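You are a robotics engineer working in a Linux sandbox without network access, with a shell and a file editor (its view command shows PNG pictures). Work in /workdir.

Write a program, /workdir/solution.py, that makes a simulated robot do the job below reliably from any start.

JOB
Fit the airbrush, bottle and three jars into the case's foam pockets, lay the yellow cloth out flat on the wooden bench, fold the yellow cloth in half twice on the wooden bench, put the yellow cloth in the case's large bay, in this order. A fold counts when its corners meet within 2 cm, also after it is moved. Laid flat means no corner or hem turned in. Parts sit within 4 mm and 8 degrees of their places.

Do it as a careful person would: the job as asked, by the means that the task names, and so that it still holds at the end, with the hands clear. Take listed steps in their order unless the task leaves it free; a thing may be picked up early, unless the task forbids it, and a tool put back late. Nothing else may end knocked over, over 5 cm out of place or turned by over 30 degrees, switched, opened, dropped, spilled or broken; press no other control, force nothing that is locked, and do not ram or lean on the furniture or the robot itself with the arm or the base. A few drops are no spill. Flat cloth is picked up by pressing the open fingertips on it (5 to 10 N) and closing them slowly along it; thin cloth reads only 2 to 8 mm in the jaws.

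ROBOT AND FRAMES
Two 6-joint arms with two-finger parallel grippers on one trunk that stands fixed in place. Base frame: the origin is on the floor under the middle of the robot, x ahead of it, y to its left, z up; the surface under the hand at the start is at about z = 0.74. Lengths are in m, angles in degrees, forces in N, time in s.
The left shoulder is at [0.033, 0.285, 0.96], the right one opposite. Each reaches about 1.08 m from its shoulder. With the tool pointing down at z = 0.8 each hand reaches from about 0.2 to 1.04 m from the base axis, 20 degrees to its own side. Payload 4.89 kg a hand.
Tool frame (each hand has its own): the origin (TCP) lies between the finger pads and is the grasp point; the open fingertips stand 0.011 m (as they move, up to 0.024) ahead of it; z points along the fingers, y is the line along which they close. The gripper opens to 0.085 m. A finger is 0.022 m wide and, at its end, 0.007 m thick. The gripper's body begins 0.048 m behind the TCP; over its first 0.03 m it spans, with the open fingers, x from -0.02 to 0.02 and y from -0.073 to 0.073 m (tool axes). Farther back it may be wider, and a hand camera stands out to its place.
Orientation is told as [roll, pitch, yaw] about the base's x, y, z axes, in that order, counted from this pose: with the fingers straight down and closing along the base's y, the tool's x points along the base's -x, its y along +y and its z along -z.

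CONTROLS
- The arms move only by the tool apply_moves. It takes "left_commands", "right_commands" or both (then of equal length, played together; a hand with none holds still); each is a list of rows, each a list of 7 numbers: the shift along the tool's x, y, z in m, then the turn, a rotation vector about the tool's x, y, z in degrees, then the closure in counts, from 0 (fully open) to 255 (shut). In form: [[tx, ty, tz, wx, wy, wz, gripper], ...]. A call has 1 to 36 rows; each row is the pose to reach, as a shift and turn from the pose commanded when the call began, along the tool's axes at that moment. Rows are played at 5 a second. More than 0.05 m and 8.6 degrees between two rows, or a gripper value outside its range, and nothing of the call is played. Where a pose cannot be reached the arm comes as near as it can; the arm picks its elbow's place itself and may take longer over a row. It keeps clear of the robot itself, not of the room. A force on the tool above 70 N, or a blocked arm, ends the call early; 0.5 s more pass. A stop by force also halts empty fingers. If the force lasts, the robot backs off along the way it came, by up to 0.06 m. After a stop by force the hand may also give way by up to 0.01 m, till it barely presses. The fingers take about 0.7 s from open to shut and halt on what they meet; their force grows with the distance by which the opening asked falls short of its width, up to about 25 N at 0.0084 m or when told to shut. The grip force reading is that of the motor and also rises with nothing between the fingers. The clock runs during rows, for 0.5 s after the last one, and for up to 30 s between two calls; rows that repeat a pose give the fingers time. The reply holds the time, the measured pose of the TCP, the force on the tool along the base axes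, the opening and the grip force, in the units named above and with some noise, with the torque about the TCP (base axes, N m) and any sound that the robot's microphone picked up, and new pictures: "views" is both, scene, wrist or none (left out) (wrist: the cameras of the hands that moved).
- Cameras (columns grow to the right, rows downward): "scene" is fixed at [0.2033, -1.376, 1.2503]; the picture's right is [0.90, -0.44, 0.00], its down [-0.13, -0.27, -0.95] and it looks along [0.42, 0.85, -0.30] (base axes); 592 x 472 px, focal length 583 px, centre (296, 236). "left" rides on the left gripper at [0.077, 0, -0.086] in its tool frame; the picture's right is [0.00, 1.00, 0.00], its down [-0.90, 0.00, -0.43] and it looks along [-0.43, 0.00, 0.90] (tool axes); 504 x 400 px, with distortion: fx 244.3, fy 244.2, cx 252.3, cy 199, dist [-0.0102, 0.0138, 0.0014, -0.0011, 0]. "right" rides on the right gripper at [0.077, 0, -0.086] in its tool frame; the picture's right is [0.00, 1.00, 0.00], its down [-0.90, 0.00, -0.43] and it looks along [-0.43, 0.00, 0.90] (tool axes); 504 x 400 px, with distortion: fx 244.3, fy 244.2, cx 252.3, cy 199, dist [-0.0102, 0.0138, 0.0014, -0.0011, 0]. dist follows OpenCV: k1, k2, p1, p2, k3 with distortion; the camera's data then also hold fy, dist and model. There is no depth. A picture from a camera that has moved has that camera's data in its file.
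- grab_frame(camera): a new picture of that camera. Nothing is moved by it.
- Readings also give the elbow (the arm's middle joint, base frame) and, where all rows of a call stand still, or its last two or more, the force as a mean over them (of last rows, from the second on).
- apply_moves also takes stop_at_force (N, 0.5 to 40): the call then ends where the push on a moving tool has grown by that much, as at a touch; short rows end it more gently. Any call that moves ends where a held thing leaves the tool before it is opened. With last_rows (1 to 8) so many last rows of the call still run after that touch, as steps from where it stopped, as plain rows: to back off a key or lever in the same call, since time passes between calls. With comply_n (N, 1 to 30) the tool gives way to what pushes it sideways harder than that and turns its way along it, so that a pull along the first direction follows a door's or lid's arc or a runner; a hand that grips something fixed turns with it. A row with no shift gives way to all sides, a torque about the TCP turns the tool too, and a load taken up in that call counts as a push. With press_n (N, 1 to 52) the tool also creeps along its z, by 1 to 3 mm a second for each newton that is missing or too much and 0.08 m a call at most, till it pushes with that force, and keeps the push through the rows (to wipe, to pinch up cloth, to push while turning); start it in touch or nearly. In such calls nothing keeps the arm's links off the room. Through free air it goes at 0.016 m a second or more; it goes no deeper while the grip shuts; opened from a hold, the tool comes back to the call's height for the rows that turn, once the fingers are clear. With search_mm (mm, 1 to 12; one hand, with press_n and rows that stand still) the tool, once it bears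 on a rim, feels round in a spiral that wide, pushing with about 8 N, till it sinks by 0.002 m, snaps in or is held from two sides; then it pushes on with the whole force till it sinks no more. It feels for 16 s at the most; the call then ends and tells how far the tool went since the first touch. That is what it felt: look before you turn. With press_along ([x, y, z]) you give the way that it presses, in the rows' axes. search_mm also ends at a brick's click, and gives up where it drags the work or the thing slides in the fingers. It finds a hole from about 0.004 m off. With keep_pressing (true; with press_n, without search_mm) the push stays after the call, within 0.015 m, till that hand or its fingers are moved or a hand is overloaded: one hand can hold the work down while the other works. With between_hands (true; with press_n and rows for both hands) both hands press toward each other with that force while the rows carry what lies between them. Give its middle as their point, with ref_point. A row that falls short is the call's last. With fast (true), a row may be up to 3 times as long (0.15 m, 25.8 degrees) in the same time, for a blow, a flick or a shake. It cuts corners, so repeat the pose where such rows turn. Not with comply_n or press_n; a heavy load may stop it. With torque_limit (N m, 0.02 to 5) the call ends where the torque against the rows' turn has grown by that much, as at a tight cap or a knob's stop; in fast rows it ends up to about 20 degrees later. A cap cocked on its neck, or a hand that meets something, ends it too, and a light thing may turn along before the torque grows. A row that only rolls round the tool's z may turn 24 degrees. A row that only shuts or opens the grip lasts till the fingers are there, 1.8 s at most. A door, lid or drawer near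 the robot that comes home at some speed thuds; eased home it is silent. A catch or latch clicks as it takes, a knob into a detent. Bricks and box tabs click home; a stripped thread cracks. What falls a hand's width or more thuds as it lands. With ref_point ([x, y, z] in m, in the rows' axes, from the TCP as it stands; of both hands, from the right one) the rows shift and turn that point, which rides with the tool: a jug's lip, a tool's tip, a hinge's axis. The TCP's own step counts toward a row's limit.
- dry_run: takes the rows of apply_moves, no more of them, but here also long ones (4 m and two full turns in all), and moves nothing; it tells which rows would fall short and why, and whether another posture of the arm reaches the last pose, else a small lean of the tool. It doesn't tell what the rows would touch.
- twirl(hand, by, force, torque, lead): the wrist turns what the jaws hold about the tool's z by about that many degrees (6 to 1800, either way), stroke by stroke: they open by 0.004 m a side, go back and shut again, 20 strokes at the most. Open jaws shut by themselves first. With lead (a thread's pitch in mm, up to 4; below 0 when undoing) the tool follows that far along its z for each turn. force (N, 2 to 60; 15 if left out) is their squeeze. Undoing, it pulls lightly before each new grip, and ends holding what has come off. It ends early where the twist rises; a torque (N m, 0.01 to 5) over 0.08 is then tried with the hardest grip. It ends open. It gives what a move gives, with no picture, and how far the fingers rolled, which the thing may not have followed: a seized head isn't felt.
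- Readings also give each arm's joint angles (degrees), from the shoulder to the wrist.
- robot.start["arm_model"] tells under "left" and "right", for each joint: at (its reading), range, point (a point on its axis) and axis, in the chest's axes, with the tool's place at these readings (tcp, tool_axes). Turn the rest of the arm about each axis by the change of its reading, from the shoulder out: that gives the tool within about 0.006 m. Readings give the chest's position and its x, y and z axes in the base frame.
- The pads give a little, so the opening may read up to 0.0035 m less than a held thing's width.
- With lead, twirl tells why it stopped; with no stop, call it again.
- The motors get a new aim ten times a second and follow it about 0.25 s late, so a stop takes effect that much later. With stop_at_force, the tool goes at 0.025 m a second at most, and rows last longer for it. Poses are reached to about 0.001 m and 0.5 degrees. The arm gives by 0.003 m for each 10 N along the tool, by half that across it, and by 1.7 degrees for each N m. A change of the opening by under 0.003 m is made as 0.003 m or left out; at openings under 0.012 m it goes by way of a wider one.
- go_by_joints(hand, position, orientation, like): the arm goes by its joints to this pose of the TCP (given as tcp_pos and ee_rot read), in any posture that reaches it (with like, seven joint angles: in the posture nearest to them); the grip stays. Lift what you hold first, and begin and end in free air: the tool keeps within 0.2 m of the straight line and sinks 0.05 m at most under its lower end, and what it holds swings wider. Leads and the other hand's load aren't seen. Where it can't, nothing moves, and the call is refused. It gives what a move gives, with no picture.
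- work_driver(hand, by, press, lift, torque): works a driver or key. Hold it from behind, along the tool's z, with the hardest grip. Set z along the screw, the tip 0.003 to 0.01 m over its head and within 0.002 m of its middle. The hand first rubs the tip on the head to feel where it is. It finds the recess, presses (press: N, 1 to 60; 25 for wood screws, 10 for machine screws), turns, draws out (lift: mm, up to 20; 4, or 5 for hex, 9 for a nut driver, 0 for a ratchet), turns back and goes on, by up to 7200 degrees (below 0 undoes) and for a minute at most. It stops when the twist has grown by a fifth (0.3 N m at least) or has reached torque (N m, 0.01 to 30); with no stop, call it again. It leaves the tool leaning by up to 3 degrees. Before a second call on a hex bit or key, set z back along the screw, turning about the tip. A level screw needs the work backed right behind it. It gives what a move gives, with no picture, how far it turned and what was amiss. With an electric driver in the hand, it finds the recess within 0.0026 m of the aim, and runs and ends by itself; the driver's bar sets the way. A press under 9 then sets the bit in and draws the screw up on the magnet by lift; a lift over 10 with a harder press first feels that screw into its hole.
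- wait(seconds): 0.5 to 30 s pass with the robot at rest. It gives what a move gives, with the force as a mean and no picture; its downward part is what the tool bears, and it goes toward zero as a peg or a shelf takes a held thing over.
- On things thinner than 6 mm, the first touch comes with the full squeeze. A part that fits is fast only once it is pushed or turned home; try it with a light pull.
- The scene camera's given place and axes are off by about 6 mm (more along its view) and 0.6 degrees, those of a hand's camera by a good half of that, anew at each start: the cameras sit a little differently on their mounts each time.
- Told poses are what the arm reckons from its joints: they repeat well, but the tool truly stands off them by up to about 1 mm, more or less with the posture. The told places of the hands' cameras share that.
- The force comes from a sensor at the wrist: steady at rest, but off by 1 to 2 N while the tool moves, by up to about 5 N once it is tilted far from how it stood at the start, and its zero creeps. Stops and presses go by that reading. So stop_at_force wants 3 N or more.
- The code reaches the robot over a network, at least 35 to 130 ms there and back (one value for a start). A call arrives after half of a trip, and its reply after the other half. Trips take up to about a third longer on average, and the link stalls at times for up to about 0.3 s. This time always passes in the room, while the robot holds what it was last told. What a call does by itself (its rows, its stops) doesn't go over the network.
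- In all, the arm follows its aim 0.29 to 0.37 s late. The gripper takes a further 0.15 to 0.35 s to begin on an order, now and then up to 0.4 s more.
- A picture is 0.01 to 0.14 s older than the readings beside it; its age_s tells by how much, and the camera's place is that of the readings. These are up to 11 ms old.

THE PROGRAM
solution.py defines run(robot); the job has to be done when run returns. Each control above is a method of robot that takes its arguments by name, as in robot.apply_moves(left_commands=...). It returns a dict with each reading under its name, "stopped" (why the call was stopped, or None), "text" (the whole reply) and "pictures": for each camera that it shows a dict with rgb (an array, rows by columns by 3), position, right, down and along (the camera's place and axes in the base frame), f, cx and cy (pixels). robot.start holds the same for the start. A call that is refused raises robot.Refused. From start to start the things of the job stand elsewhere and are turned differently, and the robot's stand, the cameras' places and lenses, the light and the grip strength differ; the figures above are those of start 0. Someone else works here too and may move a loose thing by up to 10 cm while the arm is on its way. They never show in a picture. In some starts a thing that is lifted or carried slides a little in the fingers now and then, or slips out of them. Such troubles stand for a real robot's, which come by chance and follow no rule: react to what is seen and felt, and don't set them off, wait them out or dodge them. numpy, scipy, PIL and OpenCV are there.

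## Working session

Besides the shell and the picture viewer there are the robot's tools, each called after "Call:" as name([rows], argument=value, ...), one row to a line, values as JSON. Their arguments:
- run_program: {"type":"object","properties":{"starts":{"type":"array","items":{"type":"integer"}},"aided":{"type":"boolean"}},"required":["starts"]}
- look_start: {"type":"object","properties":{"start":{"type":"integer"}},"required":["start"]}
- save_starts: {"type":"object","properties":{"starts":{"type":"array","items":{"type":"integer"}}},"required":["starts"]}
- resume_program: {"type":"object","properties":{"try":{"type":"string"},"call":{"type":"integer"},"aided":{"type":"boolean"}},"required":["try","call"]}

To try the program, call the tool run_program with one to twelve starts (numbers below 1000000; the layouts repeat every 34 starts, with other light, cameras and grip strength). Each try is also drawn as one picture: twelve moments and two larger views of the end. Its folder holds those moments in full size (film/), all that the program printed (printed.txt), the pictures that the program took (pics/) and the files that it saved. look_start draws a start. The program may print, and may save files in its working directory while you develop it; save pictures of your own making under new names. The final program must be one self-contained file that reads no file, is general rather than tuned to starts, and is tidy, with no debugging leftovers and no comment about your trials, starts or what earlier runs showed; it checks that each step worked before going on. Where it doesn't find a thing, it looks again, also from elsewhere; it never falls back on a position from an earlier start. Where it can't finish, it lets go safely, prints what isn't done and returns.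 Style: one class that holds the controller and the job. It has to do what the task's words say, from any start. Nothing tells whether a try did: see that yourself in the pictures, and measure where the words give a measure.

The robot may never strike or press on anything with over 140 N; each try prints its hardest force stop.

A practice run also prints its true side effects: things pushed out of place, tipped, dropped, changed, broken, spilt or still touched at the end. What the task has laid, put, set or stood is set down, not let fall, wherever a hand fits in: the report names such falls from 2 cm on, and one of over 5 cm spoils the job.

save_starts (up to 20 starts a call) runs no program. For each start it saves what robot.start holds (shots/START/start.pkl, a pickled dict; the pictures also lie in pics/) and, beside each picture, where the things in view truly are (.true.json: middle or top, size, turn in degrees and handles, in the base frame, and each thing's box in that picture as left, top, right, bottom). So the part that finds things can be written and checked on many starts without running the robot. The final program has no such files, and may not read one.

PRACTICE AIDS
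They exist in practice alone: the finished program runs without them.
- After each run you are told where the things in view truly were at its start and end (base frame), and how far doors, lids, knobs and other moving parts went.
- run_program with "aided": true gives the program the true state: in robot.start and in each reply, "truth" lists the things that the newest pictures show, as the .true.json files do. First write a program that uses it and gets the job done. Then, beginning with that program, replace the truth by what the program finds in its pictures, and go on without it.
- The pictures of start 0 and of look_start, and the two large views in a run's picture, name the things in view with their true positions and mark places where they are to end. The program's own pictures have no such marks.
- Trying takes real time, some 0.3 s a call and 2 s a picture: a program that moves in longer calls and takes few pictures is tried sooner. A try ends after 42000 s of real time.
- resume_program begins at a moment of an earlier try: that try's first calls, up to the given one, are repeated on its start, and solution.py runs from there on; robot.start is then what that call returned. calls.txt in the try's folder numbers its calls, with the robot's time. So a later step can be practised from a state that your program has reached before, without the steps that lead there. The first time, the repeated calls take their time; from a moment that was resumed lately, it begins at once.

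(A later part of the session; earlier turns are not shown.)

```bash
cd /workdir; cat src/70_air.py src/75_lay.py
```

```text
    # ------------------------------------------------------------------ the cloth in the air

    def side_poses(self, hand, point, pitches):
        """Headings and axes in which a hand may come at a hanging point, the easiest first."""
        ahead = heading(point - self.arms[hand].base)
        for swing, pitch in itertools.product((0, 15, -15, 30, -30, 45, 60), pitches):
            course = ahead - self.side(hand) * swing
            yield toward(course), tool(0, pitch, course)

    def side_room(self, hand, p, R, margin=4.0):
        """The same as room, for a hand that points sideways, whose wrist also has to keep off the robot's body."""
        arm = self.arms[hand]
        return min(self.room(hand, p, R, margin), norm((p - arm.hand * R[:, 2] - arm.base)[:2]) - 0.255)

    def station(self, holder):
        """A place high over free bench to hang the cloth, and a pose from which the other hand sees it there."""
        hand = OTHER[holder]
        grid = self.bench_grid(0.02)
        grid = grid[self.within_reach(holder, grid, 0.36, 0.69) & self.within_reach(hand, grid, 0.55, 0.9)]
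        merit = (np.minimum(self.free(grid, 0.02), 0.14) + np.minimum(self.free(grid, 0.05, edge=False), 0.17)
                 - 0.15 * np.abs(grid[:, 1] + 0.1 * self.side(hand)) - 0.05 * self.within_reach(hand, grid, 0.0, 0.64))
        for spot in grid[np.argsort(-merit)]:
            place = spot + HANG_HEIGHT * UP
            if self.room(holder, place, tool(yaw=-90 * self.side(holder)), margin=3.0) < 0:
                continue
            for course, R in self.side_poses(hand, place, (-62, -52)):
                p = spot + 0.22 * UP - 0.29 * course - R @ CAMERA_PLACE
                if self.room(hand, p, R) > 0.02:
                    return place, (p, R)
        raise Trouble("there is no room to hang the cloth up")

    def keep_hold(self, hands):
        if not all(self.opening(hand) > HOLDS_CLOTH for hand in hands):
            raise Trouble("the cloth has slipped out of the jaws")

    def find_tip(self, holder):
        """Hangs the cloth up and spins it before the other hand's camera; gives its lowest corner in the holder's axes."""
        hand = OTHER[holder]
        place, viewpoint = self.station(holder)
        spins = [tool(yaw=heading(place - self.arms[holder].base) - self.side(holder) * spin) for spin in (145, 100, 55, 10)]
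        p, R = self.pose(hand)
        self.closure[hand] = 0
        ways = [{holder: [self.pose(holder), (place, spins[0])], hand: [(p + [0, 0.05 * self.side(hand), 0], R), *via, viewpoint]}
                for via in ([], [(viewpoint[0], upright(viewpoint[1]))])]
        self.move(max(ways, key=lambda way: self.leeway(self.plan(way, 0.22)) > 0), turn_speed=42)
        self.cloth_at = at_height(place, self.top)
        for drop in (0.0, 0.11, 0.2):
            self.go(holder, place - drop * UP, spins[0])
            self.rest(1.0)
            self.keep_hold([holder])
            views = [in_tool_axes(self.look(hand), self.pose(holder))]
            if (yellow(views[0]) & views[0].seen).sum() > 4500:
                break
        for R in spins[1:]:
            self.go(holder, place - drop * UP, R, turn_speed=42)
            self.keep_hold([holder])
            views.append(in_tool_axes(self.look(hand), self.pose(holder)))
        tip = hanging_tip(views, 0.022)
        if tip is None or not 0.12 < tip.length < 0.5:
            raise Trouble("the hanging cloth isn't to be seen")
        return tip

    def take_tip(self, holder, tip):
        """The free hand comes at the hanging corner edge-on and takes it by its faces; False where it misses."""
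        hand, p = OTHER[holder], self.pose(holder)[0]
        best = None
        for order, (course, axes) in enumerate(self.side_poses(hand, p, (-70, -60))):
            for way, height, away in itertools.product((tip.along, -tip.along), (0.14, 0.11, 0.17, 0.22), (0.0, 0.06, 0.12)):
                yaw = heading(course) - heading(TOOL_DOWN @ way)
                place, spun = at_height(p + away * unit(p - self.arms[hand].base), self.top + height + tip.grip[2]), tool(yaw=yaw)
                target = place + spun @ tip.grip
                before = target - 0.095 * course
                gap = min(self.room(holder, place, spun, margin=2.0), self.room(hand, target, axes), self.side_room(hand, before, axes, margin=6.0))
                merit = (min(gap, 0.02) - 2e-4 * order - 5e-5 * abs(wrap(yaw + 90 * self.side(holder))) - 0.1 * max(way @ tip.grip, 0)
                         - 0.03 * away)
                if best is None or merit > best[0]:
                    best = (merit, place, spun, target, before, axes)
        _, place, spun, target, before, axes = best
        self.move({holder: [(place, spun)], hand: [(before, axes)]}, turn_speed=40)
        self.rest(1.0)
        self.go(hand, target, axes, speed=0.12)
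        self.jaws([hand], 0.0, rows=2)
        if self.opening(hand) > HOLDS_CLOTH:
            return True
        self.jaws([hand], FULL_OPENING)
        self.go(hand, before)
        return False

    def level_hands(self, low, goals):
        """Swings the hand that holds the lower end up round the other one, till both are at their goals."""
        high = OTHER[low]
        start = {hand: self.pose(hand) for hand in HANDS}
        first, last = start[low][0] - start[high][0], goals[low][0] - goals[high][0]
        ways = {hand: self.between(hand, start[hand], goals[hand])[0] for hand in HANDS}
        targets = {hand: [] for hand in HANDS}
        for t in (0.25, 0.5, 0.75, 1.0):
            p, R = ways[high](t)
            line = unit(unit(first) * np.cos(t * np.pi / 2) + unit(last) * np.sin(t * np.pi / 2))
            targets[high].append((p, R))
            targets[low].append((p + line * (norm(first) + t * (norm(last) - norm(first)) - 0.02 * np.sin(t * np.pi)),
                                 ways[low](t)[1]))
        return self.move(targets, speed=0.2, turn_speed=42)

    def abreast(self, middle, span):
        """Both hands side by side and pointing down, their cameras outward."""
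        return {hand: (middle + [0, self.side(hand) * span / 2, 0], tool(yaw=-90 * self.side(hand))) for hand in HANDS}

    def span(self):
        return norm(self.pose("left")[0] - self.pose("right")[0])

    def stretch(self):
        """Draws the cloth taut between the hands, gently."""
        for rows in (9, 8, 8, 8):
            self.keep_hold(HANDS)
            (p, R), span = self.pose("left"), self.span()
            self.play({"left": [(p, R)] * rows}, press_n=3, press_along=[float(v) for v in R.T @ unit(p - self.pose("right")[0])])
            if self.span() < span + 0.012:
                break
        self.keep_hold(HANDS)

    def find_diagonal(self, holder):
        """Passes the hanging cloth from hand to hand, by its lowest corner, till the hands hold two opposite corners."""
        by_corner = False
        for _ in range(7):
            tip = self.find_tip(holder)
            if self.take_tip(holder, tip):
                self.level_hands(OTHER[holder], self.abreast(self.cloth_at + 0.38 * UP, max(self.span() - 0.025, 0.17)))
                if by_corner and tip.length > 0.38 and min(map(self.opening, HANDS)) > HOLDS_CLOTH:
                    return self.stretch()
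                if self.opening(OTHER[holder]) > HOLDS_CLOTH:
                    self.jaws([holder], FULL_OPENING, rows=2)
                    holder, by_corner = OTHER[holder], True
        raise Trouble("the cloth's corners weren't found")

    # ------------------------------------------------------------------ pinching and laying

    def footing(self, place, R, opening):
        """The pose in which jaws that come down at a place meet something, and how far a fingertip is off the ground then."""
        swept = [(x, y, finger_reach(opening)) for x in (-0.011, 0, 0.011) for y in np.linspace(-opening / 2, opening / 2, 11)]
        points = at_height(place, 0) + np.vstack([finger_points(opening), swept]) @ R.T
        boxes = [box for name, box in self.boxes.items() if name not in ("case", "shirt")] + case_boxes(self.case)
        z = max(self.top - points[:, 2].min(), *((box.top - points[:, 2])[outside(box, points) < 0.003].max(initial=0) for box in boxes))
        fingertips = place + np.outer([1, -1], R[:, 1]) * (opening + 0.007) / 2
        return (at_height(place, z), R), z - finger_reach(opening) - self.ground(fingertips).min()

    def grip_choices(self, places, opening, uneven=0.001):
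        """Poses for hands that close along given directions at given places, the roomiest first."""
        found = []
        for flips in itertools.product((-90, 90), repeat=len(places)):
            feet = {hand: self.footing(p, tool(yaw=heading(closing) + flip), opening) for (hand, (p, closing)), flip in zip(places.items(), flips)}
            if all(off < uneven for _, off in feet.values()):
                grips = {hand: pose for hand, (pose, _) in feet.items()}
                between = self.apart(self.others_parked(grips))
                if min(between, *(self.room(hand, *lifted(grips[hand], z), margin=2.0) for hand in grips for z in (0, 0.13))) > 0.004:
                    roll = sum(max(abs(self.posture(hand, *grips[hand]).joints[5]) - 100, 0) for hand in grips)
                    found.append((min(between, 0.1) - 0.001 * roll, grips))
        return [grips for _, grips in sorted(found, key=lambda entry: -entry[0])]

    def stands(self, places, out, opening):
        """Ways for the hands to stand with one pad at each place and the other farther out; each as places and upright axes."""
        return [{hand: (places[hand], R) for hand, (_, R) in grips.items()}
                for grips in self.grip_choices({hand: (p + opening / 2 * out, out) for hand, p in places.items()}, opening)]

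    def edge_poses(self, stands, out, height, lean, opening=0.0):
        """The poses of hands that lean toward out, their inner pads' ends so high over their stands."""
        return {hand: on_edge(at_height(p, self.ground(p) + height), R, out, lean, opening) for hand, (p, R) in stands.items()}

    def press(self, hands, force):
        self.play({hand: [self.pose(hand)] * 6 for hand in hands}, press_n=force)

    def touch_down(self, grips, opening, force):
        """Sets open fingertips on the cloth."""
        self.come({hand: lifted(pose, 0.025) for hand, pose in grips.items()}, opening)
        self.move({hand: [lifted(pose, 0.006)] for hand, pose in grips.items()}, speed=0.025, stop_at_force=6)
        self.press(grips, force)

    def rub(self, shifts, openings, force, rows):
        """Takes the jaws from one opening to another and each hand along by its shift, with the fingertips pressed down all the while."""
        shares = np.clip(np.arange(rows + 2) / rows, 0, 1)
        widths = np.interp(shares, [0, 1], openings)
        ways = [(t, finger_reach(openings[0]) - finger_reach(width)) for t, width in zip(shares, widths)]
        self.play({hand: [backed((self.pose(hand)[0] + t * shift, self.pose(hand)[1]), -sink) for t, sink in ways[:1] + ways[:-1]]
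                   for hand, shift in shifts.items()}, {hand: [self.counts(width) for width in widths] for hand in shifts}, press_n=force)

    def pinch(self, grips, opening, force=8):
        """Pinches the lying cloth and lifts it a little; False where a hand has got none."""
        self.touch_down(grips, opening, force)
        self.rub(dict.fromkeys(grips, 0.0), (opening, 0.0), force, 10)
        self.shift(list(grips), 0.025 * UP, speed=0.06)
        return all(HOLDS_CLOTH < self.opening(hand) < 0.014 for hand in grips)

    def scoop(self, stands, out, layers):
        """One finger pins the folded cloth while the other comes in along the bench under its edge; False where layers are left behind."""
        widths = np.interp(np.arange(12), [0, 10], [layers.opening, 0])
        leans = np.minimum(np.degrees(np.arcsin(layers.thick / (widths + 0.007))), layers.lean)
        steps = [self.edge_poses(stands, out, layers.thick, lean, width) for lean, width in zip(leans, widths)]
        self.touch_down(steps[0], layers.opening, layers.force)
        self.play({hand: [(step[hand][0] + self.pose(hand)[0] - steps[0][hand][0], step[hand][1]) for step in steps[:1] + steps[:-1]] for hand in stands},
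                  {hand: [self.counts(width) for width in widths] for hand in stands}, press_n=layers.force)
        self.shift(list(stands), 0.02 * UP, speed=0.06)
        return min(map(self.opening, stands)) > layers.held

    def iron(self, stands, out, layers):
        """One finger pins the cloth while the other strokes it flat toward its edge."""
        wide = min(layers.opening + 0.018, 0.082)
        self.touch_down(self.edge_poses(stands, out, 0.004, 0), 0.0, 6)
        self.rub(dict.fromkeys(stands, wide / 2 * out), (0.0, wide), 6, 8)
        self.rise(stands)

    def unscoop(self, stands, out, layers):
        """Undoes a scoop that went wrong."""
        self.through([self.edge_poses(stands, out, 0.011, LAYING_LEAN)], speed=0.05)
        self.release(stands, out, 0.05)
        self.iron(moved(stands, -0.014 * out), out, layers)

    def land(self, hands, back=0.0):
        """Lowers shut fingers onto the cloth that they hold, moving back over the last of the way."""
        ways = {}
        for hand in hands:
            p, R = self.pose(hand)
            z = self.ground(p, 0.012) + FINGER_REACH + 0.005
            ways[hand] = [(at_height(p, min(p[2], z + 0.026)), R), (at_height(p + back, z), R)]
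        self.move(ways, speed=0.05)

    def unpinch(self, hands):
        """Undoes a pinch that went wrong."""
        self.land(hands)
        self.press(hands, 5)
        self.rub(dict.fromkeys(hands, 0.0), (0.0, PINCH), 5, 4)
        self.rise(hands)

    def smooth_out(self, out):
        """Sets the held hem down and strokes it toward out, so that it isn't left turned in."""
        self.land(HANDS, -0.025 * out)
        self.press(HANDS, 6)
        self.rub(dict.fromkeys(HANDS, 0.076 * out), (0.0, 0.062), 6, 11)
        self.rise(HANDS)

    def release(self, hands, out, opening=0.044):
        """Lets the laid cloth go, the hands moving toward out so that the fingers behind don't rub over it."""
        share = np.linspace(0, 1, 5)[[1, 2, 3, 4, 4]]
        self.play({hand: [(self.pose(hand)[0] + t * opening / 2 * out, self.pose(hand)[1]) for t in share] for hand in hands},
                  {hand: [self.counts(min(1.5 * t, 1) * opening) for t in share] for hand in hands})
        self.move({hand: leaving(self.pose(hand), self.top) for hand in hands}, speed=0.15)

    def with_release(self, steps, out):
        """Both hands' poses through steps that lay cloth down, and through letting it go."""
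        ends = moved(steps[-1], 0.025 * out)
        steps = [*steps, ends, *({hand: leaving(pose, self.top)[k] for hand, pose in ends.items()} for k in (0, 1))]
        return per_hand([self.others_parked(step) for step in steps])

    @staticmethod
    def in_frame(poses, facing):
        """Poses as seen from their middle, looking in a direction."""
        frame, middle = turn(UP, facing), np.mean([p for p, _ in poses.values()], axis=0)
        return {hand: (frame.T @ (p - middle) * [1, 1, 0], frame.T @ R) for hand, (p, R) in poses.items()}

    def drag_way(self, lay):
        """Waypoints that lay down cloth hanging so deep under the fingers, trailing as they move out to their end."""
        frame, depth, touch = turn(UP, lay.out), lay.depth, lay.depth + FINGER_REACH
        steps = [(-depth - lay.slide, touch + 0.03, lay.lean), (-depth - lay.slide + 0.005, touch + 0.012, lay.lean),
                 (-depth, touch - 0.02, lay.lean), (-0.02, lay.height + 0.008, 0), (0.0, lay.height, 0)]
        return {hand: [(at_height(lay.end + frame @ (p + [x, 0, 0]), self.ground(lay.end + frame @ p, 0.015) + z),
                        frame @ turn([0, 1, 0], lean) @ R) for x, z, lean in steps] for hand, (p, R) in lay.hold.items()}

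    def lays(self, holds, outline, depth, final=True, slide=0.07, height=0.032, course=0, enough=0.04):
        """Ways to lay the cloth down, the best first: those that have enough room round it, near the robot's middle and on course.

        Each way to hold it gives the hands' poses and the heading in which it may be dragged from them. The outline is
        seen from the hands' middle, looking that way. Unless the lay is final, the cloth may lie on the board."""
        grid, found = self.bench_grid(0.0125), []
        off_all, off_tall, off_tall_on_way = self.free_map(), self.free_map(0.02), self.free_map(0.02, edge=False)
        for (grips, facing), out in itertools.product(holds, range(-180, 180, 10)):
            hold, frame, ends = self.in_frame(grips, facing), turn(UP, out), grid
            if abs(wrap(out - facing)) > 125 or (len(hold) == 2 and unit(frame @ hold["left"][0])[1] < -0.01):
                continue
            for hand, (p, _) in hold.items():
                ends = ends[self.within_reach(hand, ends + frame @ (p + [0.05, 0, 0]), 0.31, 0.9)
                            & self.within_reach(hand, ends + frame @ (p - [depth + slide, 0, 0]), 0.3, 0.92)]
            lying = ends[:, None] + outline @ frame.T
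            clear = off_all(lying).min(axis=1)
            gap = np.minimum(clear if final else off_tall(lying).min(axis=1), off_tall_on_way(lying - slide * toward(out)).min(axis=1) + 0.03)
            merit = (np.minimum(gap, enough) + 0.1 * np.minimum(clear, 2 * enough) - 0.008 * abs(np.sin(np.radians(out - course)))
                     - 4e-5 * abs(wrap(out - facing)) - 0.03 * np.linalg.norm(lying.mean(axis=1)[:, :2] - [0.58, 0], axis=1))
            found += [(merit[k] - 1e-4 * lean, Record(grips=grips, hold=hold, end=ends[k], out=out, swing=wrap(out - facing), gap=gap[k], depth=depth,
                                                      slide=slide, height=height, lean=lean))
                      for k in np.argsort(-merit)[:15:3] for lean in (0, 22)]
        return [lay for _, lay in sorted(found, key=lambda entry: -entry[0])[:400]]

    def can_lay(self, lay):
        rows = {hand: [lifted(lay.grips[hand], 0.03), *points, lifted((points[-1][0] + 0.05 * toward(lay.out), points[-1][1]), 0.12)]
                for hand, points in self.drag_way(lay).items()}
        return self.leeway({hand: rows.get(hand, [self.park(hand)] * 7) for hand in HANDS}) > 0.006

    def plan_spread(self, holds, depth):
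        """Where to lay the cloth out by two corners, with room to stroke its hem forward and to tug it back."""
        return next(filter(self.can_lay, self.lays(holds, oblong(depth + 0.04, depth + 0.15, CLOTH_SIDE), depth, slide=0.05, height=0.07)), None)

    def carry_to(self, goals):
        """Carries the cloth to where the hands are at their goals, turning two hands as one."""
        if len(goals) == 1:
            return self.move({hand: [goal] for hand, goal in goals.items()}, speed=0.13, turn_speed=30)
        start = {hand: self.pose(hand) for hand in HANDS}
        middles = [(poses["left"][0] + poses["right"][0]) / 2 for poses in (start, goals)]
        lines = [poses["left"][0] - poses["right"][0] for poses in (start, goals)]
        swing = wrap(heading(lines[1]) - heading(lines[0]))
        ways = {hand: Rotation.from_matrix(start[hand][1].T @ turn(UP, -swing) @ goals[hand][1]).as_rotvec() for hand in HANDS}
        targets = {hand: [] for hand in HANDS}
        for t in np.linspace(0, 1, 2 + int(abs(swing) / 15))[1:]:
            line = toward(heading(lines[0]) + t * swing) * (norm(lines[0]) + t * (norm(lines[1]) - norm(lines[0])))
            for hand in HANDS:
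                targets[hand].append((middles[0] + t * (middles[1] - middles[0]) + self.side(hand) * line / 2,
                                      turn(UP, t * swing) @ start[hand][1] @ Rotation.from_rotvec(t * ways[hand]).as_matrix()))
        return self.move(targets, speed=0.16, turn_speed=34)

    def drag(self, lay):
        """Lays the hanging cloth down."""
        points = self.drag_way(lay)
        self.carry_to({hand: way[0] for hand, way in points.items()})
        self.cloth_at = lay.end - lay.depth / 2 * toward(lay.out)
        self.keep_hold(points)
        self.move({hand: way[1:] for hand, way in points.items()}, speed=0.11)
        self.keep_hold(points)
```

```bash
cd /workdir; cat src/09_shape.py src/60_space.py src/dev.py exp/c8.py
```

```text
def yellowness(view):
    """How much of each pixel the yellow cloth fills, from 0 to 1."""
    mask, pale = yellow(view) & view.seen, 1 - np.exp(view.blue)
    if mask.sum() < 100:
        return np.zeros(mask.shape)
    return np.maximum(np.clip(pale / np.median(pale[mask]), 0, 1) * grown(mask, 2), ~grown(~mask, 2))


def cloth_shape(views, z, around, reach=0.33):
    """The cloth's outline on a level, near a place; None where the views don't show it.

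    The rim's points are in order; those that border on what is hidden aren't sure."""
    grid = np.stack(np.mgrid[-reach:reach:SHAPE_STEP, -reach:reach:SHAPE_STEP, 0:1], axis=-1)[:, :, 0] + at_height(around, 0)
    level = from_above(views, yellowness, z, grid)
    found = patches(np.nan_to_num(level) > 0.5, 0.001 / SHAPE_STEP ** 2)
    if not found:
        return None
    mask = ndimage.binary_fill_holes(found[0])
    column, row = max(cv2.findContours(mask.astype(np.uint8), cv2.RETR_EXTERNAL, cv2.CHAIN_APPROX_NONE)[0], key=len)[:, 0].T
    hidden = grown(np.pad(np.isnan(level), 1, constant_values=True), 3)[1:-1, 1:-1]
    rim = ndimage.gaussian_filter1d(grid[row, column], 0.8, axis=0, mode="wrap")
    return Record(rim=rim, sure=~hidden[row, column], inner=grid[mask], middle=grid[mask].mean(axis=0), area=mask.sum() * SHAPE_STEP ** 2,
                  shade=lambda points: np.log(from_above(views, lambda view: view.light, z, points)))


def tips(shape):
    """The outline's pointed places: each with its direction, its angle, and how straight its two sides are."""
    rim, count = shape.rim, len(shape.rim)
    near, far = (int(length / SHAPE_STEP / 1.1) for length in (0.008, 0.04))
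    before, after = np.roll(rim, far, axis=0) - rim, np.roll(rim, -far, axis=0) - rim
    bulge = np.cross(before, after)[:, 2] * np.sign(np.cross(rim - shape.middle, before)[:, 2].sum())
    angle = np.degrees(np.arctan2(bulge, (before * after).sum(axis=1))) % 360 + 1e-6 * np.arange(count)
    found = []
    for k in np.flatnonzero((angle < 135) & (angle == ndimage.minimum_filter1d(angle, 2 * far + 1, mode="wrap")) & shape.sure):
        sides = [rim[(k + way * np.arange(near, far + near)) % count] for way in (-1, 1)]
        ways = [unit(side[-4:].mean(axis=0) - side[:4].mean(axis=0)) for side in sides]
        crooked = max(np.abs(np.cross(side - side.mean(axis=0), way)[:, 2]).max() for side, way in zip(sides, ways))
        crossing = meet([side.mean(axis=0) for side in sides], ways)[0]
        blunt = float(np.linalg.norm(rim - crossing, axis=1).min())
        found.append(Record(p=crossing if blunt < 0.008 else rim[k], out=-unit(ways[0] + ways[1]), angle=degrees_between(*ways),
                            flaw=blunt + 2 * crooked))
    return found


def bounds(shape):
    """The rectangle that the outline follows best: its middle, axes and size, and how far the outline strays from it."""
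    points = shape.rim[shape.sure]
    middle, size, yaw = cv2.minAreaRect((1000 * shape.rim[:, :2]).astype(np.float32))
    box = lambda x: box_at(x[:2], x[2], x[3:], 0)
    x = optimize.least_squares(lambda x: outside(box(x), points), [*np.divide(middle, 1000), yaw, *np.divide(size, 1000)],
                               loss="soft_l1", f_scale=0.001, x_scale=[1, 1, 300, 1, 1]).x
    axes, strays = turn(UP, x[2]), outside(box(x), points)
    corners = at_height(x, 0) + np.array([(1, 1, 0), (-1, 1, 0), (-1, -1, 0), (1, -1, 0)]) * [x[3], x[4], 0] / 2 @ axes.T
    return Record(middle=at_height(x, 0), axes=axes, size=x[3:] + SHAPE_STEP, corners=corners, excess=float(strays.max()), lack=float(-strays.min()),
                  blunt=np.linalg.norm(points - corners[:, None], axis=2).min(axis=1))


def nearest_side(box, way):
    """The direction from a rectangle's middle to the side that lies most that way, and how far off that side is."""
    k = int(np.argmax(np.abs(way @ box.axes[:, :2])))
    return box.axes[:, k] * np.sign(way @ box.axes[:, k]), box.size[k] / 2


def hanging_tip(views, rise):
    """The lowest corner of hanging cloth, from views all round in axes whose z points down; None where they don't show it.

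    Gives its length, the place to take it so far above its tip, and the level direction in which it lies there."""
    masks = [(patches(yellow(view) & view.seen, 1500) or [None])[0] for view in views]
    if any(mask is None for mask in masks):
        return None
    sights = [rays(view, np.argwhere(mask)[:, ::-1]) for view, mask in zip(views, masks)]
    origins = np.array([view.origin for view in views])
    lowest = np.array([unit(d[d[:, 2] > d[:, 2].max() - 0.005].mean(axis=0)) for d in sights])
    misses = lambda p: np.linalg.norm(np.cross(p - origins, lowest), axis=1)
    groups = [list(group) for size in (2, 3, 4) for group in itertools.combinations(range(len(views)), size)]
    tip = min((meet(origins[group], lowest[group])[0] for group in groups), key=lambda p: np.minimum(misses(p), 0.009).sum() + 0.1 * misses(p).sum())
    across, middles, widths = [], [], []
    for origin, d in zip(origins, sights):
        ahead = unit((tip - origin) * [1, 1, 0])
        points = origin + d * ((tip - origin) @ ahead / (d @ ahead))[:, None] - tip
        across.append(np.cross(UP, ahead))
        band = np.append(points[(np.abs(points[:, 2] + rise) < 0.002) & (np.abs(points @ across[-1]) < 0.06)] @ across[-1], 0)
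        middles.append((band.max() + band.min()) / 2)
        widths.append(np.ptp(band))
    x, y, _ = np.transpose(across)
    _, even, odd = np.linalg.lstsq(np.c_[np.ones(len(x)), x * x - y * y, 2 * x * y], np.square(widths), rcond=None)[0]
    return Record(length=tip[2], grip=tip + np.linalg.lstsq(across, middles, rcond=None)[0] - rise * UP,
                  along=toward(heading([even, odd]) / 2), miss=float(np.sort(misses(tip))[-2]))


def roughness(tip):
    return tip.flaw + 2e-4 * abs(tip.angle - 90)


def sides(shape):
    """The outline's sides from corner to corner, each with how far it is from being one whole, flat hem."""
    found = []
    for a, b in itertools.combinations(tips(shape), 2):
        length, line = norm(a.p - b.p), unit(b.p - a.p)
        if 0.25 < length < 0.36 and 55 < degrees_between(a.out, b.out) < 125:
            inward = np.cross(UP, line) * np.sign(np.cross(UP, line) @ (shape.middle - a.p))
            along, inside = ((shape.rim - a.p) @ np.transpose([line, inward])).T
            bow = np.abs(inside[(np.abs(along - length / 2) < length / 2 - 0.03) & (inside < 0.07)]).max(initial=0)
            band = a.p + np.moveaxis(np.mgrid[0.008:length - 0.008:0.003, 0.006:0.045:0.003], 0, -1) @ [line, inward]
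            steps = np.abs(np.diff(ndimage.gaussian_filter(shape.shade(band), [2, 0.6]), axis=1))
            ruffle = np.nan_to_num(steps, nan=0.02).max(axis=1).mean()
            fault = (max(abs(length - 0.334) - 0.004, 0) + 0.3 * max(ruffle - 0.017, 0) + 0.3 * max(bow - 0.004, 0)
                     + sum(max(tip.flaw - 0.006, 0) + 4e-4 * max(abs(tip.angle - 90) - 4, 0) for tip in (a, b)))
            found.append(Record(ends=(a, b), middle=(a.p + b.p) / 2, inward=inward, length=length, fault=fault))
    return found


def halfway(shape, point, way):
    """The point midway between the two hems that a line through a point crosses."""
    near = shape.rim[np.abs((shape.rim - point) @ np.cross(UP, way)) < 0.012]
    offsets = (near - point) @ way
    return point + way * (np.median(offsets[offsets > 0]) + np.median(offsets[offsets < 0])) / 2


def neat(shape, folds, slack):
    """Whether the outline is that of the cloth lying flat, or folded so many times; slack widens what is let pass."""
    box = bounds(shape)
    off = np.sort(box.size) / (CLOTH_SIDE * np.array([(1, 1), (0.5, 1), (0.5, 0.5)][folds]) + 0.004) - 1
    if folds:
        return bool(off.max() < 0.042 * slack and off.min() > -0.052 * slack and max(box.excess, box.lack) < 0.014 * slack)
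    return bool(np.abs(off).max() < 0.035 * slack and max(box.excess, box.lack) < 0.008 * slack and box.blunt.max() < 0.011 * slack)


def rim_of(corners):
    """Points round a level polygon, and a few within it."""
    corners = np.c_[corners, np.zeros(len(corners))]
    return np.vstack([corners, (corners + corners.mean(axis=0)) / 2, along_lines(np.stack([corners, np.roll(corners, -1, axis=0)], axis=1), 0.03)[0]])


def oblong(behind, length, width):
    return rim_of([(-behind, width / 2), (-behind, -width / 2), (length - behind, -width / 2), (length - behind, width / 2)])


def squared(pose, line):
    """A pose turned about the vertical, the shorter way, till its jaws close square to a line."""
    return pose[0], turn(UP, wrap(2 * (heading(line) - heading(pose[1][:, 0]))) / 2) @ pose[1]


def moved(stands, shift):
    return {hand: (p + shift, R) for hand, (p, R) in stands.items()}


def leaving(pose, top):
    """The waypoints by which a hand rises from the bench, coming upright once its fingers are clear."""
    return [lifted(pose, 0.02), (at_height(pose[0], top + CLEAR_HEIGHT), upright(pose[1]))]


def on_edge(edge, R, out, lean, opening=0.0):
    """The pose of a hand that is leaned toward out, with the end of its other side's pad at edge."""
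    axes = turn(np.cross(UP, out), lean) @ R
    return edge - axes @ [0, -np.sign(R[:, 1] @ out) * opening / 2, finger_reach(opening)], axes


    # ------------------------------------------------------------------ room on the bench

    def free(self, points, lowest=0.0, edge=True):
        """Level distance of points from the bench's ends and from all that stands higher than so much on it."""
        x, y = points[..., 0], points[..., 1]
        gaps = [self.bench.far - x, self.bench.left - y, y - self.bench.right] + [x - self.bench.near] * edge
        return np.min(gaps + [outside(box, points) for box in self.boxes.values() if box.top > self.top + lowest], axis=0)

    def free_map(self, lowest=0.0, edge=True):
        """The same as free, as a function that is quick for very many points."""
        table = self.free(np.moveaxis(np.mgrid[0:1.3:0.003, -0.9:0.9:0.003], 0, -1), lowest, edge)
        return lambda points: table[tuple(np.moveaxis(np.clip(np.rint((points[..., :2] + [0, 0.9]) / 0.003), 0, np.array(table.shape) - 1).astype(int), -1, 0))]

    def bench_grid(self, step):
        x, y = np.mgrid[max(self.bench.near, 0.3):1.0:step, -0.45:0.55:step]
        return np.column_stack([x.ravel(), y.ravel(), np.full(x.size, self.top)])

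    def within_reach(self, hand, points, nearest=0.33, farthest=0.88):
        span = np.linalg.norm((points - self.arms[hand].base)[..., :2], axis=-1)
        return (span > nearest) & (span < farthest)

    def note_packed(self):
        self.boxes.update({index: part_box(self.place_of(index)) for index in self.packed})

    def push(self, name, away):
        """Slides the board or the case a little, square to its sides; the case is pushed from within its bay."""
        box = self.boxes[name]
        axes = turn(UP, box.yaw)
        side = int(np.argmax(np.abs(away @ axes)))
        way = axes[:, side] * np.sign(away @ axes[:, side])
        distance = min(MOST_PUSH - norm(box.middle - self.homes[name]), box.middle[1] - box.half @ np.abs(axes[1, :2]) - self.bench.right)
        if name == "case":
            wall = axes @ BAY_MIDDLE @ way + BAY_SIZE[side] / 2
        else:
            wall = -box.half[side]
        opening = 0.04 if name == "case" else 0.075
        for hand in sorted(HANDS, key=lambda hand: norm(box.middle - self.arms[hand].base)):
            for grips in self.grip_choices({hand: (box.middle + (wall - 0.021) * way, np.cross(UP, way))}, opening, uneven=0.009):
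                p, R = lifted(grips[hand], 0.0025)
                if distance > 0.008 and self.room(hand, p + (0.01 + distance) * way, R) > -0.02:
                    self.come({hand: (p + 0.03 * UP, R)}, opening)
                    self.go(hand, p, speed=0.025, stop_at_force=6)
                    start = self.pose(hand)[0]
                    self.shift([hand], (0.01 + distance) * way, speed=0.02, stop_at_force=25)
                    box.middle = box.middle + max((self.pose(hand)[0] - start) @ way - 0.01, 0) * way
                    self.shift([hand], -0.01 * way, speed=0.05)
                    self.rise([hand])
                    return

    def make_room(self):
        """Widens the space between the board and the case, where the cloth wouldn't lie free in it."""
        self.note_packed()
        grips = self.abreast(np.array([0.55, 0.0, self.top + 0.3]), CLOTH_SIDE - 2 * SIDE_IN)
        for name, other, wanted in (("board", "case", 0.025), ("case", "board", 0.015)):
            lay = self.plan_spread([(grips, 0), (grips, 180)], 0.27)
            if "board" in self.boxes and (lay is None or lay.gap < wanted):
                self.push(name, self.boxes[name].middle - self.boxes[other].middle)
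                self.case = at_height(self.boxes["case"].middle, self.top), self.case[1]
                self.survey()
                self.note_packed()


import pickle, time, sys, os, json
LOG = open('dev.txt', 'w', buffering=1)
PK = open('log2.pkl', 'wb')
_print = print
def say(*a): _print(*a, file=LOG)
def print(*a, **k): say('PRINT', *a); _print(*a, **k)
np.set_printoptions(precision=4, suppress=True, linewidth=200)
mm = lambda v: np.round(1000 * np.asarray(v, float), 1)
class Tap:
    def __init__(s, robot, job): s.r, s.j, s.start, s.Refused, s.n = robot, job, robot.start, robot.Refused, 0; s.spent = {}
    def __getattr__(s, name):
        f = getattr(s.r, name)
        def g(**k):
            s.n += 1; t = time.time()
            if t - s.j.t0 > s.j.limit: raise SystemError('real time is up')
            out = f(**k); s.spent[name] = s.spent.get(name, 0) + time.time() - t
            if name == 'grab_frame': s.j.frame = out
            return out
        return g
class Dev(Job):
    def __init__(s, robot):
        s.log = []; s.t0 = time.time(); s.limit = 1800
        super().__init__(Tap(robot, s))
        s.T = robot.start.get('truth')
    def look(s, camera, tag=''):
        v = super().look(camera)
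        s.T = s.frame.get('truth', s.T)
        v.index = len(s.log); tag = tag or ' '.join(sys._getframe(k).f_code.co_name for k in (1, 2, 3) if sys._getframe(k).f_code.co_name[0] != '<')
        tag = tag.replace('look ', '')
        pic = {k: x for k, x in s.frame['pictures'][camera].items() if k != 'rgb'}
        e = dict(cam=camera, tag=tag, pic=pic, truth=s.frame.get('truth'), mount=s.mount[camera], wood=s.wood.get(camera), call=s.robot.n,
                 reading={k: x for k, x in s.reading.items() if k not in ('pictures', 'text', 'arm_model', 'truth')})
        s.log.append(tag); pickle.dump(e, PK); PK.flush()
        say('  look', v.index, camera, tag, 'call', s.robot.n)
        return v
    def play(s, poses, closures=None, **o):
        lee = s.leeway(poses)
        ok = super().play(poses, closures, **o)
        r = s.reading
        say('   [%d %.0f/%.0f]' % (s.robot.n, r['clock'], time.time() - s.t0), ' | '.join(f"{h[0]} {r[h+'_tcp_pos']} {r[h+'_ee_rot']} w={r[h+'_gripper_width']} F={r[h+'_ft_force']}" + (f" T={r[h+'_torque']}" if 'press_n' in o else '') for h in poses), sys._getframe(1).f_code.co_name, sys._getframe(2).f_code.co_name, 'lee %.3f' % lee, (r['stopped'] or '')[:70],
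              *[l[:200] for l in r['text'].split('\n') if 'out of reach' in l or 'sound' in l or 'heard' in l or 'search' in l])
        return ok
    def true(s, name):
        return [o for o in (s.T or []) if o['name'] == name]
    def versus(s, part):
        T = s.true({'jar': 'mixing jar', 'bottle': 'cleaner bottle', 'airbrush': 'airbrush'}[part.kind.name]); m = middle_of(part)
        txt = f'{part.kind.name} {getattr(part,"score",0):.2f} at {m.round(3)} tilt {degrees_between(part.R[:,2],UP):.0f}'
        if T:
            o = min(T, key=lambda o: norm(m - o['centre'])); txt += f' err {mm(m - o["centre"])} true tilt {o["tilt"]}'
        return txt
    def inspect(s, point):
        f = super().inspect(point); say('INSPECT', point.round(3), [s.versus(p) for p in f]); return f
    def search_parts(s, n):
        super().search_parts(n); say('SEARCH', n, [s.versus(p) for p in s.parts])
    def note_case(s, views, guess, *tries):
        ok = super().note_case(views, guess, *tries); T = s.true('airbrush case')
        say('CASE', ok, *([s.case[0], heading(s.case[1][:, 0])] if ok else []), *([mm(s.case[0][:2] - T[0]['centre'][:2]), round(wrap(heading(s.case[1][:, 0]) - T[0]['yaw']), 1)] if T and ok else [])); return ok
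    def take(s, part, grip):
        say('TAKE', s.versus(part), grip.hand, 'slant', grip.slant, 'gap %.3f' % grip.gap); super().take(part, grip); say('TOOK', s.opening(grip.hand))
    def lower(s, hand, pose):
        d = super().lower(hand, pose); say('LOWER', mm(d), s.force(hand)); return d
    def misfit(s, index, views):
        part = super().misfit(index, views); say('SITS', index, part and s.versus(part)); return part
    def stands_empty(s, index, views):
        e = super().stands_empty(index, views)
        if e: say('EMPTY', index)
        return e
    def corners(s):
        c = s.true('yellow cloth')
        return np.array(c[0]['own_corners']) if c and 'own_corners' in c[0] else None
    def state(s):
        """true measures: sides, diagonals, pair gaps, spread"""
        C = s.corners()
        if C is None: return None
        d = lambda i, k: norm(C[i] - C[k]); sides = np.array([d(i, (i + 1) % 4) for i in range(4)]); diag = np.array([d(0, 2), d(1, 3)])
        pairs = min(sides[[0, 2]], sides[[1, 3]], key=max)
        return Record(C=C, sides=sides, diag=diag, pairs=pairs, spread=max(*sides, *diag), open=s.true('yellow cloth')[0].get('lies_open'))
    def tell(s, tag):
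        t = s.state()
        if t: say('TRUE', tag, 'open', t.open, 'sides', mm(t.sides).round(), 'diag', mm(t.diag).round(), 'z', mm(t.C[:, 2] - .74).round(), 'spread %.0f' % (1000 * t.spread), *([mm(t.C - [*t.C.mean(0)[:2], .74]).round().astype(int).tolist()] if t.spread < .08 else []))
    def near(s, hands):
        C = s.corners()
        if C is None: return ''
        out = []
        for h in hands:
            p, R = s.pose(h); k = int(np.linalg.norm(C - p, axis=1).argmin()); out.append(f'{h[0]} c{k} {mm((C[k] - p) @ R).round()} w={mm(s.opening(h))}')
        return ' | '.join(out)
    def see_cloth(s, *a, **k):
        sh = super().see_cloth(*a, **k); b = bounds(sh)
        say('SHAPE', len(s.log) - 1, 'area %.2f sure %.2f' % (sh.area / CLOTH_SIDE ** 2, sh.sure.mean()), 'size', mm(b.size), 'ex %.1f lack %.1f' % (1000 * b.excess, 1000 * b.lack), 'blunt', mm(b.blunt),
            'tips', [(round(t.angle), round(1000 * t.flaw)) for t in tips(sh)])
        s.tell('seen'); return sh
    def find_tip(s, holder):
        t = super().find_tip(holder); C = s.corners(); p, R = s.pose(holder)
        say('TIP', holder, 'len %.3f miss %.3f' % (t.length, t.miss), 'grip', mm(t.grip).round(), 'along %.0f' % heading(t.along), *(['true', mm((C[C[:, 2].argmin()] - p) @ R).round(), s.near([holder])] if C is not None else [])); return t
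    def take_tip(s, holder, tip):
        ok = super().take_tip(holder, tip); say('TOOKTIP', ok, [mm(s.opening(h)) for h in HANDS]); return ok
    def stretch(s):
        super().stretch(); say('STRETCH %.3f' % s.span())
    def pinch(s, grips, opening, force=8):
        ok = super().pinch(grips, opening, force); s.look(list(grips)[-1], 'pinched')
        say('PINCH', sys._getframe(1).f_code.co_name, ok, [(h[0], mm(g[0][:2]).round().tolist(), round(heading(g[1][:, 1]))) for h, g in grips.items()], s.near(grips) or ['w=%.1f' % mm(s.opening(h)) for h in grips]); return ok
    def scoop(s, stands, out, layers):
        ok = super().scoop(stands, out, layers); w = ['w=%.1f' % mm(s.opening(h)) for h in stands]
        for h in stands: s.look(h, 'scooped'); s.rel('scooped', h)
        say('PINCH', 'scoop', ok, [(h[0], mm(g[0][:2]).round().tolist()) for h, g in stands.items()], 'out %.0f' % heading(out), *w); return ok
    def rel(s, tag, hand):
        C = s.corners(); p, R = s.pose(hand)
        if C is not None: say('REL', tag, hand, 'w', mm(s.opening(hand)), mm((C - p) @ R).round().tolist(), 'spread %.0f' % (1000 * s.state().spread))
    def iron(s, stands, out, layers):
        s.look(list(stands)[-1], 'released'); s.tell('released'); super().iron(stands, out, layers)
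    def plan_stow(s, box, spines):
        plan = super().plan_stow(box, spines)
        say('STOW', plan and (list(plan.stands), 'way %.0f out %.0f' % (heading(plan.way), heading(plan.out)))); return plan
    def release(s, hands, out, opening=0.044):
        if sys._getframe(1).f_code.co_name in ('stow', 'fold_again'): h = list(hands)[-1]; s.look(h, 'laid'); s.rel('laid', h)
        super().release(hands, out, opening)
    def drag(s, lay):
        say('DRAG', sys._getframe(1).f_code.co_name, list(lay.hold), 'end', lay.end[:2], 'out %.0f swing %.0f lean %d gap %.3f' % (lay.out, lay.swing, lay.lean, getattr(lay, 'gap', 0)))
        s.why = sys._getframe(1).f_code.co_name; super().drag(lay)
        if s.why != 'open_out': s.look(list(lay.hold)[0], 'dragged'); s.tell('dragged')
    def carry_to(s, goals):
        ok = super().carry_to(goals)
        if sys._getframe(1).f_code.co_name == 'drag' and s.why == 'fold_once': s.look('scene', 'hanging'); s.tell('hanging')
        return ok
    def land(s, hands, back=0.0):
        super().land(hands, back); s.look(hands[0], 'landed')
    def smooth_out(s, out):
        say('SMOOTH outer_only False'); super().smooth_out(out)
    def tug(s, shape, side):
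        m = s.cloth_at; ok = super().tug(shape, side); say('TUG', ok, 'way %.0f led %.0f fault %.0f by %.0f' % (heading(-side.inward), heading(s.led), 1000 * side.fault, 1000 * norm(s.cloth_at - m))); return ok
    def spread(s, corners, shape, depth):
        say('SIDES', [(round(heading(-x.inward)), round(1000 * x.fault)) for x in s.best_sides(shape)], 'try', round(heading(corners['left'].p + corners['right'].p - 2 * shape.middle)))
        return super().spread(corners, shape, depth)
    def push(s, name, away):
        m = s.boxes[name].middle; super().push(name, away); say('PUSH', name, mm(s.boxes[name].middle - m))
    def cloth(s, cam='scene', tag=''):
        s.look(cam, tag); c = s.true('yellow cloth')[0]
        say('CLOTH', tag, {k: c[k] for k in c if k not in ('name', 'box', 'corners')})
        return np.array(c['own_corners'])
    def save(s):
        say('TIME', round(time.time() - s.t0), {k: round(v) for k, v in s.robot.spent.items()}, 'cpu', round(time.process_time()), 'pictures', len(s.log))
        import resource; say('MEM', resource.getrusage(0).ru_maxrss // 1000)


def run(robot):
    j = Dev(robot)
    try:
        experiment(j)
    except Exception as e:
        import traceback; say(traceback.format_exc()); print('ERR', repr(e)[:120])
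    finally:
        j.save()

import traceback
_neat = neat
def neat(shape, folds, slack):
    seen, t = _neat(shape, folds, slack), JOB.state()
    good = bool(t) and [np.abs(t.sides - .33).max() < .009 and np.abs(t.diag - .4667).max() < .016, t.pairs.max() < .02, t.spread < .025][folds]
    say('NEAT', folds, round(slack, 2), 'seen', seen, 'true', good)
    return seen
def experiment(j):
    global JOB; JOB = j; j.limit = 7500
    j.calibrate()
    try: j.pack()
    except Trouble as t:
        print('pack failed', t); j.put_down()
        for k, part in enumerate(j.parts): j.boxes[f'part{k}'] = part_box(part)
    print('packed', round(j.reading['clock']), round(time.time() - j.t0))
    for k in range(3):
        try:
            if k == 0: j.make_room()
            j.put_cloth_away(); break
        except (SystemError, Trouble): raise
        except Exception: say(traceback.format_exc()); print('bug'); j.put_down()
    t = j.state(); print('stowed', round(j.reading['clock']), round(time.time() - j.t0), t and mm(t.spread))
    try: j.check_all()
    except Trouble as t: print('check', t)
    j.put_down(); j.travel(j.others_parked({}), brisk=True)
```

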